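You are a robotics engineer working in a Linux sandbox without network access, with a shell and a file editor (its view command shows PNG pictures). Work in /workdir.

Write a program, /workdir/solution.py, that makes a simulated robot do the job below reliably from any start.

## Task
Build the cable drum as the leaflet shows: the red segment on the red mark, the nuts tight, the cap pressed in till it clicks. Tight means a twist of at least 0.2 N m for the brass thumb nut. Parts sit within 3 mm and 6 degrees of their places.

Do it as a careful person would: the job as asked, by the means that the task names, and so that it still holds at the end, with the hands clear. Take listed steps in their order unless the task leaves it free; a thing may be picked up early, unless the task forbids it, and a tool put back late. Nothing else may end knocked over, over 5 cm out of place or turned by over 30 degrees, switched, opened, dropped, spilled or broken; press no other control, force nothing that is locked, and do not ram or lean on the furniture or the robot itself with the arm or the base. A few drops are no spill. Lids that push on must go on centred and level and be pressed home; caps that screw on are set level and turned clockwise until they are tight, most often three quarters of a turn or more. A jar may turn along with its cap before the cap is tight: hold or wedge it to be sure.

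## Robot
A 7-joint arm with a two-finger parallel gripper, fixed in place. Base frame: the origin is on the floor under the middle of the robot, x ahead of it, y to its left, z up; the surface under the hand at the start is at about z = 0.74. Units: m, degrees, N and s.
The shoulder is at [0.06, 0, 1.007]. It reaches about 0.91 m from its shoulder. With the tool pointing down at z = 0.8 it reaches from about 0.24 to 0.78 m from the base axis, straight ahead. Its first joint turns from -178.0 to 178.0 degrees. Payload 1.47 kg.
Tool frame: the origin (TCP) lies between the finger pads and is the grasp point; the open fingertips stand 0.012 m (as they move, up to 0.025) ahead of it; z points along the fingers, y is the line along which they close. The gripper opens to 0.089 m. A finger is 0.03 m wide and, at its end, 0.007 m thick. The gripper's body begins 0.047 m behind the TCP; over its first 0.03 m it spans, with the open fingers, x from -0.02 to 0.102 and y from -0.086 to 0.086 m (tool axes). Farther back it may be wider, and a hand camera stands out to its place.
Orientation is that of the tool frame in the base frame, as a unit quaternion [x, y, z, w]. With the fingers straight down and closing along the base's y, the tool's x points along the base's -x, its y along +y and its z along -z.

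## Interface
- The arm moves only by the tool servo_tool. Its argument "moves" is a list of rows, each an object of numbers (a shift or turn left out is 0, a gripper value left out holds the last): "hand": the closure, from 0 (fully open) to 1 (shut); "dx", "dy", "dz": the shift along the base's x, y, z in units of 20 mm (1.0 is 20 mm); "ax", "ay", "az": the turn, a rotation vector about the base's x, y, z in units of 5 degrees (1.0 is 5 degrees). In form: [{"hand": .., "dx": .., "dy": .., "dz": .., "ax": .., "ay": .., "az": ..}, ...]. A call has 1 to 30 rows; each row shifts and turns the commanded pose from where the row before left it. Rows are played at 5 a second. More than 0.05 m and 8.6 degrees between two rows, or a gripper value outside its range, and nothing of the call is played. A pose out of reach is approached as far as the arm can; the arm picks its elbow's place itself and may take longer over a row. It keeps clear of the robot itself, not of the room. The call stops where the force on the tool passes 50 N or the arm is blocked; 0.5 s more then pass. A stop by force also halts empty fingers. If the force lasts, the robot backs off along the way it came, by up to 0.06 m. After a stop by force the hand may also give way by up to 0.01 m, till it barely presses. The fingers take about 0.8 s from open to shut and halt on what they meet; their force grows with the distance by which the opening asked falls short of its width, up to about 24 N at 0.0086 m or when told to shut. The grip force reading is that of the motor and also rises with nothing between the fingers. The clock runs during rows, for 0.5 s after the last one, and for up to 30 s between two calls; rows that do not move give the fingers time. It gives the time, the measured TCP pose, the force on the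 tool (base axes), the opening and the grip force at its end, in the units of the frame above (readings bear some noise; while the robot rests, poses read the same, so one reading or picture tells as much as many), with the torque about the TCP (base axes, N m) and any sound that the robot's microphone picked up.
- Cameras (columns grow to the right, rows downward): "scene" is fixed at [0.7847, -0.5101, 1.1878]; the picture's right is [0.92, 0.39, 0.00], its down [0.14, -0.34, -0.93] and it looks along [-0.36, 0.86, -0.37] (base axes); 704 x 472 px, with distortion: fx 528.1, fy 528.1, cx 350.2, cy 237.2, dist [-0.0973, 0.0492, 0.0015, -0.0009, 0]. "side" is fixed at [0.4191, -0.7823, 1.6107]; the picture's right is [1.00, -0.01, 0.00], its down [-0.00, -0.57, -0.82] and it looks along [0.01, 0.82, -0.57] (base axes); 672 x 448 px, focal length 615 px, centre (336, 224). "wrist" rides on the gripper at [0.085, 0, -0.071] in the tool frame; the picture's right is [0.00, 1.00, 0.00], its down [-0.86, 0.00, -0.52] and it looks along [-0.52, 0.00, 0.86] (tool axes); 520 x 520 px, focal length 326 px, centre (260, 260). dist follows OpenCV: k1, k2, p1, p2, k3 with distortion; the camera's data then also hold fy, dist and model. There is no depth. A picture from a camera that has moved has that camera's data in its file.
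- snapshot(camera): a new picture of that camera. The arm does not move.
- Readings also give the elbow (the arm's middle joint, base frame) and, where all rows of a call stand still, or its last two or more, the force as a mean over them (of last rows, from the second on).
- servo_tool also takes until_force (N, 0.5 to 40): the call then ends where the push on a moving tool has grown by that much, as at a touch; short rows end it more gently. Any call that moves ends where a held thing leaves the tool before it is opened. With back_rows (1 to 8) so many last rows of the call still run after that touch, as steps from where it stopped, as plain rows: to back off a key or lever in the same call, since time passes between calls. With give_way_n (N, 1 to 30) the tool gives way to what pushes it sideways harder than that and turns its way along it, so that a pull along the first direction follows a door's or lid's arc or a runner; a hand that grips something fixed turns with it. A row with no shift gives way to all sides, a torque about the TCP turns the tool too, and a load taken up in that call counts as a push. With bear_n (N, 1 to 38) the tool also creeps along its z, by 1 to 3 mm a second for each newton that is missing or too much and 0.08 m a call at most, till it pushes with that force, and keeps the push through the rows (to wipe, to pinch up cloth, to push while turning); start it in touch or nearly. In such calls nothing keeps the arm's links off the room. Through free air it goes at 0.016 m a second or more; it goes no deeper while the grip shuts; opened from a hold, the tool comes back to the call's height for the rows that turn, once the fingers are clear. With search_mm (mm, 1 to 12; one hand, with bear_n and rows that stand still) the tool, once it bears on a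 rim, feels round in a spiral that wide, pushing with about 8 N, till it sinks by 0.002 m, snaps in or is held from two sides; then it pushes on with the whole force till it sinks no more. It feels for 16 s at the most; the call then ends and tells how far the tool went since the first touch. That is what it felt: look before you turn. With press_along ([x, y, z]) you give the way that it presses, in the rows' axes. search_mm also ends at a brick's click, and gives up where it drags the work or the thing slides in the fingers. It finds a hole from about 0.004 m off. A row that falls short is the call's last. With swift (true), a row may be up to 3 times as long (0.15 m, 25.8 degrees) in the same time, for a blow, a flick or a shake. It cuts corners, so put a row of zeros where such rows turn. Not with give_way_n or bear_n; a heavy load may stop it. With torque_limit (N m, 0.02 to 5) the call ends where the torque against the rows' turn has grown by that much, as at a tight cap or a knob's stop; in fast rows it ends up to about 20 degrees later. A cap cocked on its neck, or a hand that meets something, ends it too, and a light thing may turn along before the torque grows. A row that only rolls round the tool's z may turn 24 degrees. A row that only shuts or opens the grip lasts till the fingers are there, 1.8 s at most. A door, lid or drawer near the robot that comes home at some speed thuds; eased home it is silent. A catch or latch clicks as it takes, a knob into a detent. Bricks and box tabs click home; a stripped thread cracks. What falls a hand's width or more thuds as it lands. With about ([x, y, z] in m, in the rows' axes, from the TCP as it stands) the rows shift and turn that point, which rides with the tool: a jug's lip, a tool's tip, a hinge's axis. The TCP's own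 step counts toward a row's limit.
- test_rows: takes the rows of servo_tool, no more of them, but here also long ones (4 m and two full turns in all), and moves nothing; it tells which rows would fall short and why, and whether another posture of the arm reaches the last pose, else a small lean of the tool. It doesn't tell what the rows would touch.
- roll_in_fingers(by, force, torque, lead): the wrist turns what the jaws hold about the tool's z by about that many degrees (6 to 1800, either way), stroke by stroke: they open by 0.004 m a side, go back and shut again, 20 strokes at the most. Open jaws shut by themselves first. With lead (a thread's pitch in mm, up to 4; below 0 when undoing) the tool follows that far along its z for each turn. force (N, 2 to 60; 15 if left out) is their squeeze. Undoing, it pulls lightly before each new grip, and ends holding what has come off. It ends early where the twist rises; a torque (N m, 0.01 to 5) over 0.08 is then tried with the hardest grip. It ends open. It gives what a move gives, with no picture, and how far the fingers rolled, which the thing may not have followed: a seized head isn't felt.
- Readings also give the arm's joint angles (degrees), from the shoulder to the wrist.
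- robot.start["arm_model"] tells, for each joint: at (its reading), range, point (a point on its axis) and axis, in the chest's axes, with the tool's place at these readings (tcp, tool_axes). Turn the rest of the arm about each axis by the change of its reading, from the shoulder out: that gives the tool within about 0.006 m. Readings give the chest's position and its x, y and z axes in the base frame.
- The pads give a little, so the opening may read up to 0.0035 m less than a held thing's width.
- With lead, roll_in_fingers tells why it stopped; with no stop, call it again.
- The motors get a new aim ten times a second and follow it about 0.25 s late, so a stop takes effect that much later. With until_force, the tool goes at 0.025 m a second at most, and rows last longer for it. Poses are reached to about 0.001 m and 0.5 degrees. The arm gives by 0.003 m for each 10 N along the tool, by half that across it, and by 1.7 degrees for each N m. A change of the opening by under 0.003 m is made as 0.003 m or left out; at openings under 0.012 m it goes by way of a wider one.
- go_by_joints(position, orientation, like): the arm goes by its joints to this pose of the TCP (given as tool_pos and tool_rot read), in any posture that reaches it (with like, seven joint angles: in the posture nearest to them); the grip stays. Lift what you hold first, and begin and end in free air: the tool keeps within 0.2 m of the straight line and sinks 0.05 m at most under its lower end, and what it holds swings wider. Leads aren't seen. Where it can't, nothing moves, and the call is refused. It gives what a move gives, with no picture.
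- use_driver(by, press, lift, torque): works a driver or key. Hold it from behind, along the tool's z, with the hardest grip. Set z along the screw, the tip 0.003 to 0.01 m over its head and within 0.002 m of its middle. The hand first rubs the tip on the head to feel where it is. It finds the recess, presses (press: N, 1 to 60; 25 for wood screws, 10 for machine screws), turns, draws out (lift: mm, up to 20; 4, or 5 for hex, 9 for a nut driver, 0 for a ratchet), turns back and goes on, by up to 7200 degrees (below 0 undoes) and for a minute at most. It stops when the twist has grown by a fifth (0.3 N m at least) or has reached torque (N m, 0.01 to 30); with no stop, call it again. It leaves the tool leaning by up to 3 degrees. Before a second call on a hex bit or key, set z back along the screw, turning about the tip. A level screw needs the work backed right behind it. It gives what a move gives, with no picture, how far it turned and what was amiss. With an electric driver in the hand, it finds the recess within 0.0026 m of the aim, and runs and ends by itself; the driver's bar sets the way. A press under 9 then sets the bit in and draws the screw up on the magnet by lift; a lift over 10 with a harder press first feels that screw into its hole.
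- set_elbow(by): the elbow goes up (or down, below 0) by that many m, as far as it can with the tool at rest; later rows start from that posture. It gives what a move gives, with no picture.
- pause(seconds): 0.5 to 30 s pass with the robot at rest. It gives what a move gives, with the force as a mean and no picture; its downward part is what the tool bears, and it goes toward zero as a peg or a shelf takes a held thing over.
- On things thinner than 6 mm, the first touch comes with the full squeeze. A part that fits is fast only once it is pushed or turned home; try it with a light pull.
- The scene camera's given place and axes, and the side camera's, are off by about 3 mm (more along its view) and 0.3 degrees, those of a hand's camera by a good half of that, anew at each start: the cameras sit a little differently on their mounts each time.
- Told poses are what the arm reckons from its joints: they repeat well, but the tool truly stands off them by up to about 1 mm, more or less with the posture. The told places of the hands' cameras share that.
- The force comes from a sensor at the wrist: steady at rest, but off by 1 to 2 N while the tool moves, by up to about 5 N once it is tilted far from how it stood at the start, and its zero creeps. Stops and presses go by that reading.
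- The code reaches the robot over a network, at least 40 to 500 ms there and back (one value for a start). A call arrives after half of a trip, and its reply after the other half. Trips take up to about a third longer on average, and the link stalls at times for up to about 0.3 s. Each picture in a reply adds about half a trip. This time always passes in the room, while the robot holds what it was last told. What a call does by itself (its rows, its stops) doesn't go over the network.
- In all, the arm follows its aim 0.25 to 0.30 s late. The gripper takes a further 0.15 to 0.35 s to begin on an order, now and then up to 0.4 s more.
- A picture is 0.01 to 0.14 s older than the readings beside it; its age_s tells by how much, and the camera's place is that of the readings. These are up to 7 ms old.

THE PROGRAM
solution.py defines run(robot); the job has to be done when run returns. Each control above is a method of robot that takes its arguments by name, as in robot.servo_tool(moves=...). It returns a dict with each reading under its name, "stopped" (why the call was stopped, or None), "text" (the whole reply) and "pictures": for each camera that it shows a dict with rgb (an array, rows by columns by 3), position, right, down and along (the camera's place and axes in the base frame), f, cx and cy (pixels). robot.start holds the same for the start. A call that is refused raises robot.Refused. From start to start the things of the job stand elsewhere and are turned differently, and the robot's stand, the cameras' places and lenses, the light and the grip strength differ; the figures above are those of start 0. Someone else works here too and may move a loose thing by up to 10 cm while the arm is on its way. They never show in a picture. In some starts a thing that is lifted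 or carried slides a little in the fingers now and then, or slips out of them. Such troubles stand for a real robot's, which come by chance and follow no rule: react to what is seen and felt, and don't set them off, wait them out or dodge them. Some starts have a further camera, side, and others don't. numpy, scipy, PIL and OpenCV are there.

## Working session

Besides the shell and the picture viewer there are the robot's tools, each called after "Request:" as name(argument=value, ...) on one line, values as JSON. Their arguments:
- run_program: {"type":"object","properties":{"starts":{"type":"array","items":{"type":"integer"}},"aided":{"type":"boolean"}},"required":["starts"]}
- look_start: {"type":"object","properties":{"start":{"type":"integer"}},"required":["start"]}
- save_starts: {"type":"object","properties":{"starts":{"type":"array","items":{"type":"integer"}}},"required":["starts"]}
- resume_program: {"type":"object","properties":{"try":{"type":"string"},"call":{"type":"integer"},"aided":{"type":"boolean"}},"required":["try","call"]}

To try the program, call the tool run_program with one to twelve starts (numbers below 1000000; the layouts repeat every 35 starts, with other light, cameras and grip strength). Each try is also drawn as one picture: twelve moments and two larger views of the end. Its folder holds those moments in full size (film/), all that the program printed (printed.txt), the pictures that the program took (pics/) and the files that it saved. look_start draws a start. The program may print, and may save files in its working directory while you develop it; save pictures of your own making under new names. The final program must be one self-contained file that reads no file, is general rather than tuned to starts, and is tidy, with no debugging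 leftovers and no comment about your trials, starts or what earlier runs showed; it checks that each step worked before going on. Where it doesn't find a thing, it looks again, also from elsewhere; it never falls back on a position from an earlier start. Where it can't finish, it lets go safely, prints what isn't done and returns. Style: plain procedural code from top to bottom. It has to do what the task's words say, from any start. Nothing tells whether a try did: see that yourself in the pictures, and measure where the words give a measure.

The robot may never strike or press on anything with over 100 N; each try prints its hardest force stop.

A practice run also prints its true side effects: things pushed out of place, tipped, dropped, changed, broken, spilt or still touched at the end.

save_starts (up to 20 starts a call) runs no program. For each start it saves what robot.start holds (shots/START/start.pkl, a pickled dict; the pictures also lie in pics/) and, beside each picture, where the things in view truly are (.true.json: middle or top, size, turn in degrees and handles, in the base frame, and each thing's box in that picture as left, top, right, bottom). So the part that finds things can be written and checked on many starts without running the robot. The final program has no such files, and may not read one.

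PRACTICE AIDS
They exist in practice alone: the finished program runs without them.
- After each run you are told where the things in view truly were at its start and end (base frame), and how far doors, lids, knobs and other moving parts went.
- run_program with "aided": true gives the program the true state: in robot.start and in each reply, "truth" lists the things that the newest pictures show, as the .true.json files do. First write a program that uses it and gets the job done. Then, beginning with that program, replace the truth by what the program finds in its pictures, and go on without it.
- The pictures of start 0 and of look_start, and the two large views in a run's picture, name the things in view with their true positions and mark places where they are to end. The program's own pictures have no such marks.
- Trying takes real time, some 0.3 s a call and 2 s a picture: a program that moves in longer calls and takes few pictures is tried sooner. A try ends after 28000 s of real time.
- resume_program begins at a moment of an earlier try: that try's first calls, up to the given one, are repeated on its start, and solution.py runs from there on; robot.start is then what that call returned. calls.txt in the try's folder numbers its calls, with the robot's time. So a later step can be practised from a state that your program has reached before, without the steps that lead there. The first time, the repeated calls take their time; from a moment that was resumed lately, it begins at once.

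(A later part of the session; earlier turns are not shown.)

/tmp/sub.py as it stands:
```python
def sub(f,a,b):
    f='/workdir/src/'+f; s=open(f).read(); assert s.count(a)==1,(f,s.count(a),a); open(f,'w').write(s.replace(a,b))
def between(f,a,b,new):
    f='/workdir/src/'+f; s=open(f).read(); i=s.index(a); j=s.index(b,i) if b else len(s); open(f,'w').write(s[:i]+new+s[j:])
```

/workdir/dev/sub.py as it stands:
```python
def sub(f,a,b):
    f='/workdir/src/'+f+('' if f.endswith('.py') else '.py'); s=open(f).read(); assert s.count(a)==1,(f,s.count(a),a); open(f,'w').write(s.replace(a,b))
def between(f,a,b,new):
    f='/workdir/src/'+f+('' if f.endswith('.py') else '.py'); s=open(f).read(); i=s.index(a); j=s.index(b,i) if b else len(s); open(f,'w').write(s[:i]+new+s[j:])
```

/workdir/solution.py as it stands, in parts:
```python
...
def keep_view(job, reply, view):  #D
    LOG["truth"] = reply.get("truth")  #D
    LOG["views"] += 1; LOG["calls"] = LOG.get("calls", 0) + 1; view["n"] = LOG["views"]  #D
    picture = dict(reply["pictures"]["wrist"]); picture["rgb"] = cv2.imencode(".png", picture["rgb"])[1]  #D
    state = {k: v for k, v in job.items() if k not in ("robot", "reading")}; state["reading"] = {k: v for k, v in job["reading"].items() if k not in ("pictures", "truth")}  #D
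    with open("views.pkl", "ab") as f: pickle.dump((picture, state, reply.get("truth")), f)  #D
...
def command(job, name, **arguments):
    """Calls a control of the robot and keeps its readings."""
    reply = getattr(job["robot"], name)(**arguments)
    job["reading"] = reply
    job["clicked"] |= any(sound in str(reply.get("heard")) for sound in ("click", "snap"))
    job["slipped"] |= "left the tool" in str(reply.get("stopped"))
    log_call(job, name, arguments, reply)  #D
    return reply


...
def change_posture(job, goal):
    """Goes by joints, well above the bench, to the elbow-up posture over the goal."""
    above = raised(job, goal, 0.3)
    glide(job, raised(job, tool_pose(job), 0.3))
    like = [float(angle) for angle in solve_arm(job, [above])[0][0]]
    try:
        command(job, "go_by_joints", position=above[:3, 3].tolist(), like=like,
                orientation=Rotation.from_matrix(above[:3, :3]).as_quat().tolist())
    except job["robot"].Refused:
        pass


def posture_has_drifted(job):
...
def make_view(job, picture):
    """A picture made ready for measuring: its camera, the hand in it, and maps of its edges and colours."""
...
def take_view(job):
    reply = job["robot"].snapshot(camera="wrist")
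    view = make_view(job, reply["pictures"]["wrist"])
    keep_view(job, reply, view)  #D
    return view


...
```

View /workdir/runs/024_start87/film.png

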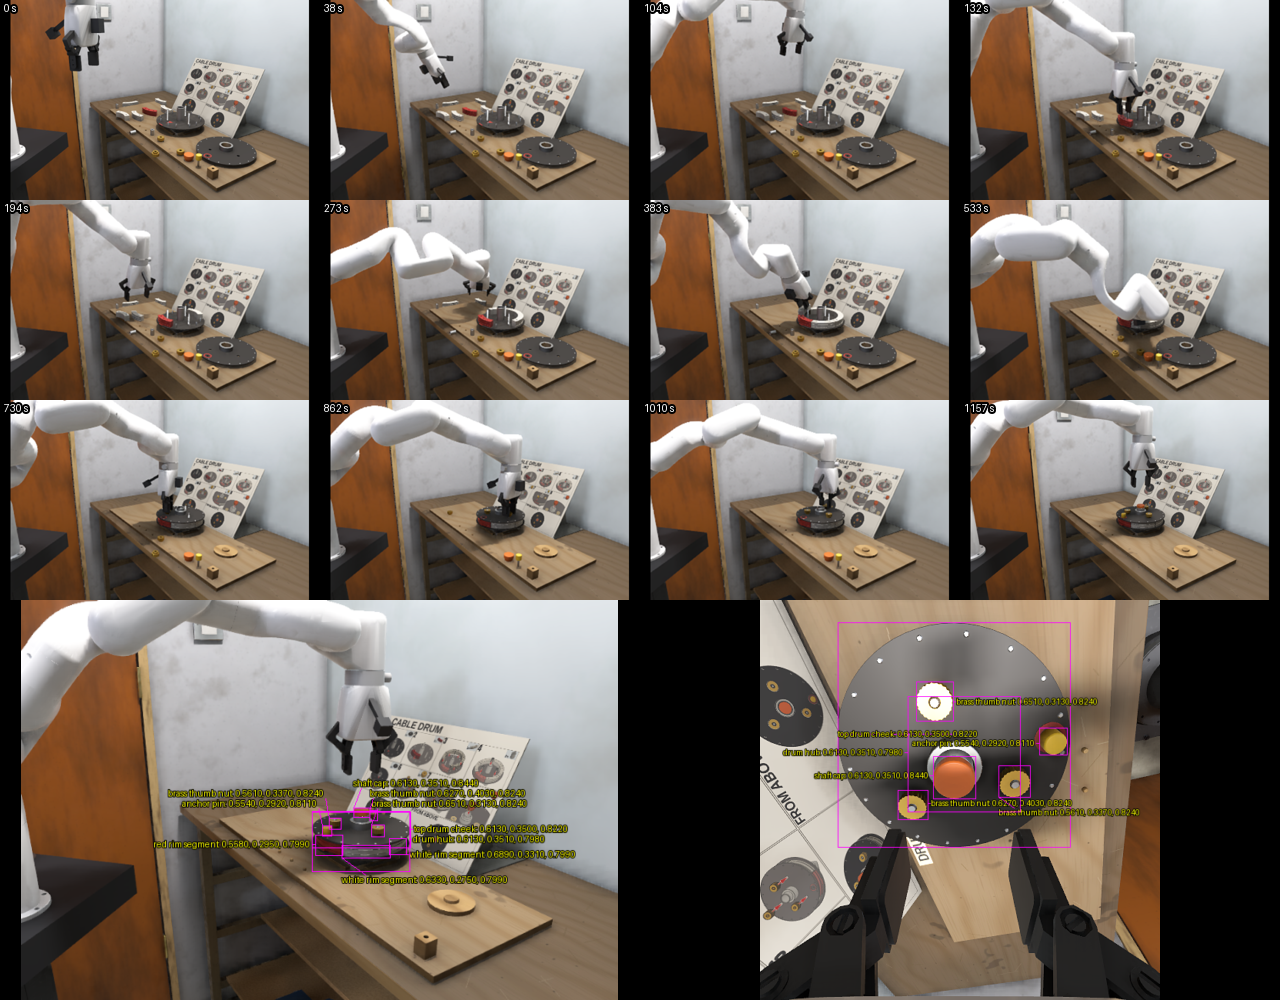

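```bash
cd /workdir && for s in 73 94 98 76 87; do echo "=== $s"; N=60 python3 dev/r.py 024 $s | tail -n +8 | cut -c1-190; done
```

```text
=== 73
10:cheek 706 found pin 0.64 [418.4 -183.8 19.5] tilt 16 yaw -175 TRUTH [-4.4 -15.6 -10.9] tilt 91 vs 16
=== 94
6:white 426 call 180 F [0.4, -0.4, -0.1] {'stopped': 'row 1: the held thing left the tool'}
6:white 426 travel failed True [144.5 -113.2 24.7 | 0.0 0.2 -147.1] [61.6, 28.1, 6.0, 103.7, -4.0, 48.2, 27.2] [ 48. 23. 0. 107. 0. 50. 153.]
6:white 426 carry failed False
6:white 426 DROPPED [-253.5 -62.8 71.1] tilt 180 yaw 87
6:white 437 found white 0.8 [-253.4 -63.6 12.0] tilt 0 yaw -92 
6:white 450 inspect white [61, 62] 0.81 [-252.9 -63.3 13.7] tilt 0 yaw -93 moved [0.5 -0.1 1.7] TRUTH [-0.6 -0.6 -2.5] tilt 0 vs 0
11:nut 690 lowered [-0.0 0.2 6.2 | 0.1 0.2 -0.0] [-0.4, -0.3, 1.0]
=== 98
6:white 478 slid 60 0.69 [-2.9 -0.5 2.0 | -0.1 -0.0 -2.3] 
7:sleeve 541 lowered [0.5 0.0 0.2 | -0.3 -0.0 -0.0] [-1.0, -1.4, 6.0]
9:sleeve 614 plan None
9:sleeve 614 aside plan (9.66, 'w16 t-80 c0.7 g16', '[-312.0 -131.0 13.6] tilt 15 yaw -115')
9:sleeve 614 aside plan (5.66, 'w24 t0 c2.0 g16', '[-252.0 -83.0 8.0] tilt 90 yaw -24')
9:sleeve 668 inspect sleeve [78, 79] 0.6 [-316.2 -136.2 11.9] tilt 0 yaw 45 moved [-6.2 -1.5 -2.8] 
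10:cheek 712 gone pin -0.01 [316.1 -135.4 35.9] tilt 0 yaw 45 [83, 84]
10:cheek 712 found pin 0.58 [283.3 -132.4 9.1] tilt 90 yaw 5 
14:pin 1190 plan None
14:pin 1190 aside plan (2.19, 'w6 t-90 c2.0 g16', '[-252.0 -83.0 9.0] tilt 90 yaw -24')
14:pin 1257 inspect pin [111, 112] 0.53 [-183.7 -47.6 8.9] tilt 90 yaw 16 moved [-3.9 1.9 -0.7] 
14:pin 1279 call 514 F [0.4, 1.8, 1.1] {'stopped': 'row 7: the held thing left the tool', 'heard': 'thud'}
14:pin 1279 travel failed True [114.6 -149.9 -40.1 | -15.6 96.7 -69.5] [36.2, -8.3, 30.7, 144.0, 19.3, 22.9, -1.8] [ 14. 26. 0. 119. 53. 90. 29.]
14:pin 1279 carry failed False
14:pin 1279 DROPPED [-165.2 -57.1 150.5] tilt 158 yaw 96
14:pin 1291 found pin 0.51 [-174.8 -69.3 9.1] tilt 90 yaw -163 
14:pin 1327 inspect pin [118, 119] 0.53 [-176.0 -69.5 8.9] tilt 90 yaw -163 moved [-1.0 0.7 -0.2] 
=== 76
9:sleeve 463 lowered [-0.1 0.2 -1.1 | -0.1 -0.2 -0.1] [0.4, -0.3, 1.6]
15:cap 947 slid 97 0.49 [3.8 -0.1 -2.0 | -0.0 -0.0 -0.0] TRUTH [-3.8 0.6 1.0] tilt 19 vs 0
15:cap 950 lowered [0.5 0.0 13.9 | 0.0 0.1 0.0] [0.0, 0.1, 0.5]
15:cap 953 lowered [0.3 0.4 14.4 | 0.1 -0.1 0.1] [-0.2, -0.3, 0.6]
15:cap 956 lowered [1.1 -2.0 7.5 | 0.2 -0.2 -0.1] [0.0, -1.0, 0.9]
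15:cap 957 grip 98 0.37 [0.1 0.1 -0.2 | 0.0 0.0 0.0] TRUTH [-3.7 1.1 1.0] tilt 18 vs 0
15:cap 960 lowered [0.6 0.3 14.5 | 0.2 -0.2 0.0] [-0.1, 0.4, 0.5]
15:cap 962 lowered [-0.1 1.7 15.7 | 0.2 -0.2 0.0] [-0.3, 0.2, 0.9]
15:cap 966 lowered [1.4 -2.1 7.5 | -0.4 0.4 -0.1] [-0.1, -1.2, 1.4]
15:cap 968 lowered [0.3 -0.7 12.0 | -0.4 -0.2 -0.3] [-0.1, -1.0, 0.8]
15:cap 971 lowered [1.1 -2.1 7.5 | -0.3 0.2 0.2] [-0.2, 0.4, 1.1]
15:cap 974 lowered [1.0 -2.3 7.0 | 0.0 -0.5 -0.3] [0.8, -0.4, 0.9]
15:cap 976 lowered [0.8 -1.1 10.6 | -0.2 -0.1 -0.2] [-0.4, -1.2, 0.8]
15:cap 978 grip 99 0.36 [-0.0 -0.3 -0.2 | -0.0 0.0 -0.0] TRUTH [-4.2 1.0 0.9] tilt 18 vs 0
15:cap 978 slid 99 0.36 [0.7 -0.4 -1.0 | 0.0 0.3 -0.0] TRUTH [-4.8 1.3 1.9] tilt 18 vs 0
15:cap 981 lowered [0.7 0.1 15.9 | 0.2 -0.5 -0.0] [0.1, -0.1, 2.2]
15:cap 983 lowered [-1.2 3.1 16.3 | 0.2 -0.1 -0.1] [-0.4, 1.1, 1.1]
15:cap 986 lowered [2.0 -2.4 8.4 | -0.5 0.5 -0.2] [-0.2, -1.9, 1.4]
15:cap 989 lowered [0.7 -0.1 13.1 | -0.1 -0.3 0.3] [0.1, -0.9, 0.9]
15:cap 991 lowered [1.3 -2.2 8.8 | -0.2 -0.3 0.2] [-0.2, 0.1, 1.0]
15:cap 994 lowered [1.0 -2.3 9.1 | 0.3 -0.6 -0.3] [0.5, -0.3, 0.9]
15:cap 997 lowered [0.9 -0.6 12.2 | -0.3 0.1 -0.2] [0.1, -0.7, 0.7]
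15:cap 998 grip 100 0.28 [-0.3 -0.0 -0.2 | -0.0 0.1 0.0] TRUTH [-3.9 0.8 1.8] tilt 23 vs 0
15:cap 1002 grip 101 0.27 [-0.0 0.3 0.0 | 0.0 0.0 -0.0] TRUTH [-4.5 1.7 1.7] tilt 22 vs 0
15:cap 1016 drum [-0.4 1.2 0.0 | 0.0 0.0 0.0] 0.6829113099951734 0.5963040365436082
15:cap 1024 inspect cap [104, 105] 0.65 [-180.5 -120.1 15.3] tilt 0 yaw 45 moved [-1.0 -0.1 -6.5] 
15:cap 1047 lowered [-0.1 0.7 2.3 | 0.1 0.2 -0.0] [-2.0, -1.8, 7.2]
=== 87
6:white 371 lowered [0.5 -0.4 14.7 | 0.5 -0.3 0.3] [-0.1, -0.6, 1.1]
6:white 374 lowered [-0.1 -1.5 14.6 | 0.0 -0.1 0.1] [0.3, -0.2, 0.0]
6:white 377 lowered [0.7 1.0 14.9 | 0.2 0.3 0.0] [0.0, -0.6, 0.5]
6:white 383 lowered [0.2 0.2 14.6 | -0.3 0.1 0.2] [0.4, -0.2, 0.4]
6:white 386 lowered [-0.9 -1.1 13.9 | 0.3 -0.2 -0.3] [-0.1, -0.1, 0.3]
6:white 389 lowered [0.8 0.8 14.6 | 0.1 -0.6 -0.3] [0.1, -0.3, 0.2]
6:white 393 lowered [-0.3 -0.6 10.4 | 0.5 -0.3 0.2] [0.4, 0.1, 0.3]
6:white 395 lowered [-0.1 1.9 10.6 | 0.3 0.4 0.1] [-0.3, -0.4, 0.3]
6:white 398 lowered [0.7 0.4 10.5 | 0.1 -0.3 -0.2] [0.2, -0.3, 0.5]
6:white 402 lowered [-1.7 0.2 1.0 | -0.1 0.2 0.3] [0.4, 0.6, 0.5]
12:nut 766 plan None
12:nut 766 aside plan (4.83, 'w25 t-130 c0.4 g16', '[-180.0 -131.0 12.7] tilt 90 yaw -100')
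12:nut 812 inspect nut [81, 82] 0.69 [64.1 -138.2 8.1] tilt 0 yaw 45 moved [-0.4 -0.6 -0.1] 
```

```bash
cd /workdir && python3 - <<'EOF'
exec(open('dev/sub.py').read())
sub('30_arm', '''    """Calls a control of the robot and keeps its readings."""
    reply = getattr(job["robot"], name)(**arguments)
    job["reading"] = reply
''', '''    """Calls a control of the robot and keeps its readings; a refused call counts as a stop on the spot."""
    try:
        reply = getattr(job["robot"], name)(**arguments)
    except job["robot"].Refused:
        reply = dict(job["reading"], stopped="refused", heard=None)
    job["reading"] = reply
''')
sub('30_arm', '''    try:
        command(job, "go_by_joints", position=above[:3, 3].tolist(), like=like,
                orientation=Rotation.from_matrix(above[:3, :3]).as_quat().tolist())
    except job["robot"].Refused:
        pass
''', '''    command(job, "go_by_joints", position=above[:3, 3].tolist(), like=like, orientation=Rotation.from_matrix(above[:3, :3]).as_quat().tolist())
''')
sub('40_seeing', '''    reply = job["robot"].snapshot(camera="wrist")
    view = make_view(job, reply["pictures"]["wrist"])
    keep_view(job, reply, view)  #D
    return view
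''', '''    reply = job["robot"].snapshot(camera="wrist"); view = make_view(job, reply["pictures"]["wrist"]); keep_view(job, reply, view); return view  #D
    return make_view(job, job["robot"].snapshot(camera="wrist")["pictures"]["wrist"])
''')
EOF
cat > dev/final.sh <<'EOF'
#!/bin/bash
# final.sh: builds solution.py without the debugging lines
cd /workdir; cat $(ls src/*.py | grep -v 01_debug) | grep -v '#D$' > solution.py; python3 -m py_compile solution.py
python3 dev/unused.py solution.py
EOF
cat > dev/unused.py <<'EOF'
import ast, sys, builtins, collections
src=open(sys.argv[1]).read(); tree=ast.parse(src)
loads=collections.Counter(n.id for n in ast.walk(tree) if isinstance(n,ast.Name) and isinstance(n.ctx,ast.Load))
top=set()
for n in tree.body:
    if isinstance(n,ast.FunctionDef): top.add(n.name)
    elif isinstance(n,ast.Assign): top|={m.id for t in n.targets for m in ast.walk(t) if isinstance(m,ast.Name)}
    elif isinstance(n,(ast.Import,ast.ImportFrom)): top|={(a.asname or a.name) for a in n.names}
print('unused top', [t for t in top if not loads[t] and t!='run'])
for f in tree.body:
    if not isinstance(f,ast.FunctionDef): continue
    st={n.id for n in ast.walk(f) if isinstance(n,ast.Name) and isinstance(n.ctx,ast.Store)}|{a.arg for n in ast.walk(f) if isinstance(n,ast.arguments) for a in n.args+([n.vararg] if n.vararg else [])+([n.kwarg] if n.kwarg else [])}|{n.name for n in ast.walk(f) if isinstance(n,ast.FunctionDef) and n is not f}
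    ld={n.id for n in ast.walk(f) if isinstance(n,ast.Name) and isinstance(n.ctx,ast.Load)}
    if st-ld-{'_'}: print('unused in',f.name,st-ld-{'_'})
    if ld-st-top-set(dir(builtins)): print('UNDEFINED in',f.name,ld-st-top-set(dir(builtins)))
    if st&top: print('shadows in',f.name,st&top)
L=src.split('\n'); print(len(L),'lines; longest',sorted(map(len,L))[-5:], 'over 140:',sum(len(l)>140 for l in L), 'over 120:',sum(len(l)>120 for l in L))
print('no docstring:',[f.name for f in tree.body if isinstance(f,ast.FunctionDef) and not ast.get_docstring(f)])
EOF
chmod +x dev/final.sh; dev/final.sh; grep -n "#" solution.py | cut -c1-170; which black autopep8 yapf pyflakes flake8 2>/dev/null
```

```text
unused top []
UNDEFINED in line {'step'}
UNDEFINED in round_model {'bore'}
1809 lines; longest [150, 152, 155, 157, 159] over 140: 13 over 120: 100
no docstring: ['turn_vector', 'about', 'pose', 'inverse', 'apply', 'shifted', 'unit', 'angle_between', 'polar', 'disc', 'box', 'placed', 'hand_spheres', 'tool_pose', 'rows_along', 'glide', 'set_hand', 'posture_has_drifted', 'has_dropped', 'camera_pose', 'take_view', 'project', 'seen_edges', 'missing', 'forget', 'all_missing', 'approach_pose', 'the_cheek', 'built_solids', 'run']
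15:# ---------------------------------------------------------------- poses and solids
162:# ---------------------------------------------------------------- edges of models
208:# ---------------------------------------------------------------- the kit
209:# The kit frame lies on the drum's axis at the top of the parts board; its -y points at the red mark.
291:# ---------------------------------------------------------------- the hand
337:# ---------------------------------------------------------------- the arm
439:# ---------------------------------------------------------------- moving
582:# ---------------------------------------------------------------- pictures
675:# ---------------------------------------------------------------- fitting models to pictures
755:# ---------------------------------------------------------------- looking
786:# ---------------------------------------------------------------- finding the dark discs
858:# ---------------------------------------------------------------- finding parts
1134:# ---------------------------------------------------------------- planning grasps
1322:# For each kind, the tilts at which it may be let go, as (tilt it settles at, tilts), the most useful attitude first.
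1354:# ---------------------------------------------------------------- taking and setting down
1521:# ---------------------------------------------------------------- building
```

```bash
cd /workdir && for f in src/*.py; do grep -v '#D$' $f | awk -v f=$(basename $f .py) 'length($0)>130 {print f": "$0}'; done
```

```text
20_kit:                 [line(*apply(LEAFLET_SLOPE, [(-0.21, 0, 0), (-0.21, 0, 0.297), (0.21, 0, 0.297), (0.21, 0, 0), (-0.21, 0, 0)]), step=0.01)])
20_kit:     edges = [rim(*point, step=0.0015) for point in profile] + [rim(bore * MM, z, step=0.0006) for z in profile[[0, -1], 1] if bore]
20_kit:     pieces = [np.vstack([rim(radius, low, step=0.003), rim(other, high, step=0.003)])[:, :3] for radius, other, low, high in steps if radius > 0.005]
20_kit:     return np.vstack([np.zeros((0, 4))] + [np.c_[points, np.full(len(points), room)] for points in (skin(solid, step) for solid in solids)])
20_kit:     return np.vstack([spheres_on(fingers[:4], 0.005, 0.0008), spheres_on(fingers[4:], 0.009, 0.002), spheres_on(HAND_BODY, 0.018, 0.005)])
30_arm:     centres = [position - back * tool_z for back in (0.16, 0.2, 0.25)] + [wrist - back * forearm for back in (0, 0.08, 0.16, 0.24)]
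30_arm:     return sum(4 * ((norm(tools[:, :3, 3] - other[:3, 3], axis=1) < 0.06) & (tools[:, :3, 2] @ other[:3, 2] > 0.93) & (tools[:, :3, 0] @ other[:3, 0] > 0.8))
30_arm:     command(job, "go_by_joints", position=above[:3, 3].tolist(), like=like, orientation=Rotation.from_matrix(above[:3, :3]).as_quat().tolist())
40_seeing:             discs = silhouettes(view, [skin(solid, 0.02) for solid in obstacles(job) if solid[0] == "disc" and solid[1][0] > 0.099])
40_seeing:     profile = sum(sample(view["image"], (pixels + side * along)[:, None] + steps[:, None] * normals[:, None]) for side in (-1, 0, 1)) / 3
40_seeing:         misses, weights, points, gradients = map(np.concatenate, zip(*(match_edges(view, shape, frame, blockers, reach) for view in views)))
40_seeing:             total, count = total + edge_agreement(view, view["grain"], points[:, None], tangents[:, None]).sum(), count + len(points)
40_seeing:             blocks.append(np.c_[misses, weights, gradients, np.cross(points - job["kit"][:3, 3], gradients), -gradients @ camera[:3, :3],
40_seeing:                                 np.cross(gradients, points - camera[:3, 3]) @ camera[:3, :3], np.kron(np.eye(len(views))[index], -gradients)])
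40_seeing:     cost = np.array([angle_between(-tool[:3, :3] @ sight, wish) / 12 + angle_between(tool[:3, 0], heading) / 90 for tool in tools])
45_kit_search:     return view, cv2.GaussianBlur(view["grain"], (0, 0), blur) * blur, np.exp(-brightness ** 4 - (view["chroma"] ** 2).sum(2) / 0.05)
45_kit_search:         scores[first:first + 20000] += (edge_agreement(view, grain, some + edges[:, :3] @ rotation.T, edges[:, 3:] @ rotation.T).mean(1)
50_finding:     maps = np.dstack([cv2.GaussianBlur(view["grain"], (0, 0), blur) * (0.7 + 0.4 * blur), tint(job, view, kind)]).astype(np.float32)
50_finding:     maps = [evidence(job, view, kind, min(0.0009 * view["focal"] / norm(trials[0][1][0] - view["camera"][:3, 3]), 2.5)) for view in views]
50_finding:         level = [frame for frame in ranked if abs(frame[2, 2]) > 0.999][:2] + [frame for frame in ranked if abs(frame[2, 2]) < 0.001][:2]
50_finding:     return ((abs(across) < 0.21) & (back > (-0.006 if kind in SEGMENTS else 0.005))).any() or any(distance(solid, inner).min() < 0.002 for solid in solids)
50_finding:         footprint = (abs(along) < 0.041) & (abs(across) < 0.014) if kind in SEGMENTS else np.hypot(x, y) < MODELS[kind]["solids"][-1][1][0]
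50_finding:         if score > POOR_FIT and not overlaps(job, kind, frame) and all(norm((frame - entry[2])[:3, 3]) > 0.012 for entry in found):
50_finding:         showing = [view for view in views if norm((view["camera"] - frame)[:3, 3]) < 0.33 and in_sight(view, body, blockers).mean() > 0.8]
50_finding:             score = qualities(job, showing, kind, [frame, fit(showing, MODELS[kind], frame, blockers, (3, 2), AT_REST)], blockers).max()
60_grasps:         for aside, depth in itertools.product((0,) if tilt % 180 == 0 else (-0.01, -0.005, 0, 0.005, 0.01), np.arange(-0.008, 0.0081, 0.002)):
60_grasps:                 holds.append(dict(hold, cost=max(min(0.016, high - low) - touch, 0) * 120 + abs(aside) * 30 + abs(depth - 0.004) * 20))
60_grasps:             hold = make_hold(frame, 0.0236, tilt, 0, depth, abs(angle) / 16 + abs(tilt) / 30 + (0.005 - depth) * 100 + 2 * (depth < -0.005))
60_grasps:             holds += [skewed(hold, frame, Z, skew) for skew in skews if abs(angle) != 7 and abs(tilt) > 20 and depth in (0, upper_half)]
60_grasps:     "cheek": [make_hold(pose((0, 0, 0.0075), about(Z, spin)), 0.0456, tilt, 0, 0.0055 - 0.015 * abs(np.sin(np.radians(tilt))), abs(tilt) / 12)
60_grasps:     return max(opened, rate_poses(job, [tool, shifted(tool, Z * 0.015), shifted(tool, Z * 0.035)], hand_spheres(width), solids).max())
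60_grasps:                 best = min(best, (costs[index] + 0.5 * rank + hand_cost(job, tools[index], width, gap, solids), index, gap), key=lambda entry: entry[0])
60_grasps:     space = np.min([distance(solid, points + Z * 0.012) for solid in obstacles(job, part) if solid[1] not in (BOARD[1], TABLE[1])], 0)
70_handling:                 score, frame = max((score, frame), search_part(job, views, kind, guess, blockers, LIFTS), key=lambda entry: entry[0])
70_handling:         ranked = rank_poses(job, [view], kind, [(about(axes[:, 1], angle) @ expected[:3, :3], places) for angle in range(-28, 29, 4)])
70_handling:     """Brings the held part over the best of the goals, at least to a level, and measures its grip; gives that goal and the view."""
70_handling:         if target is None or not travel(job, shifted(target, Z * max(level - target[2, 3], 0.015)) @ inverse(job["grip"])) or has_dropped(job):
80_job:     return [solid for part in job["parts"] if part["built"] and part is not without for solid in placed(MODELS[part["kind"]]["solids"], part["pose"])]
80_job:         cheek["pose"] = fit(views, MODELS["cheek"], cheek["pose"], obstacles(job, cheek), (6, 4, 3, 2), (0.002, 0.002, 0.0002, 1e-4, 1e-4, 0.03))
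80_job:         return [(seat, 0)] + [(seat @ shifted(pivot, Z * 0.007) @ pose(rotation=about(X, lean)) @ inverse(pivot), 1 + lean ** 2 / 12) for lean in (0, 2, 4, 6)]
80_job:     return [(seat @ pose(Z * height, about(Z, spin)), height * 50) for height in heights for spin in (range(0, 360, 15) if kind in ROUND else (0,))]
80_job:     holds = [hold for hold in HOLDS[kind] if abs(hold["tool"][2, 1]) < 0.1 and hold["width"] > 0.01 and np.allclose(hold["tip"], np.eye(4))]
80_job:     return [dict(hold, cost=hold["cost"] + max(-hold["tilt"], 0) / 24) for hold in holds if hold["tilt"] == 0 or kind not in ("nut", "cap")]
80_job:             return min(loose, key=lambda part: part["tries"] - 3 * (norm((part["pose"] - job["kit"])[:2, 3]) < 0.105), default=None)
```

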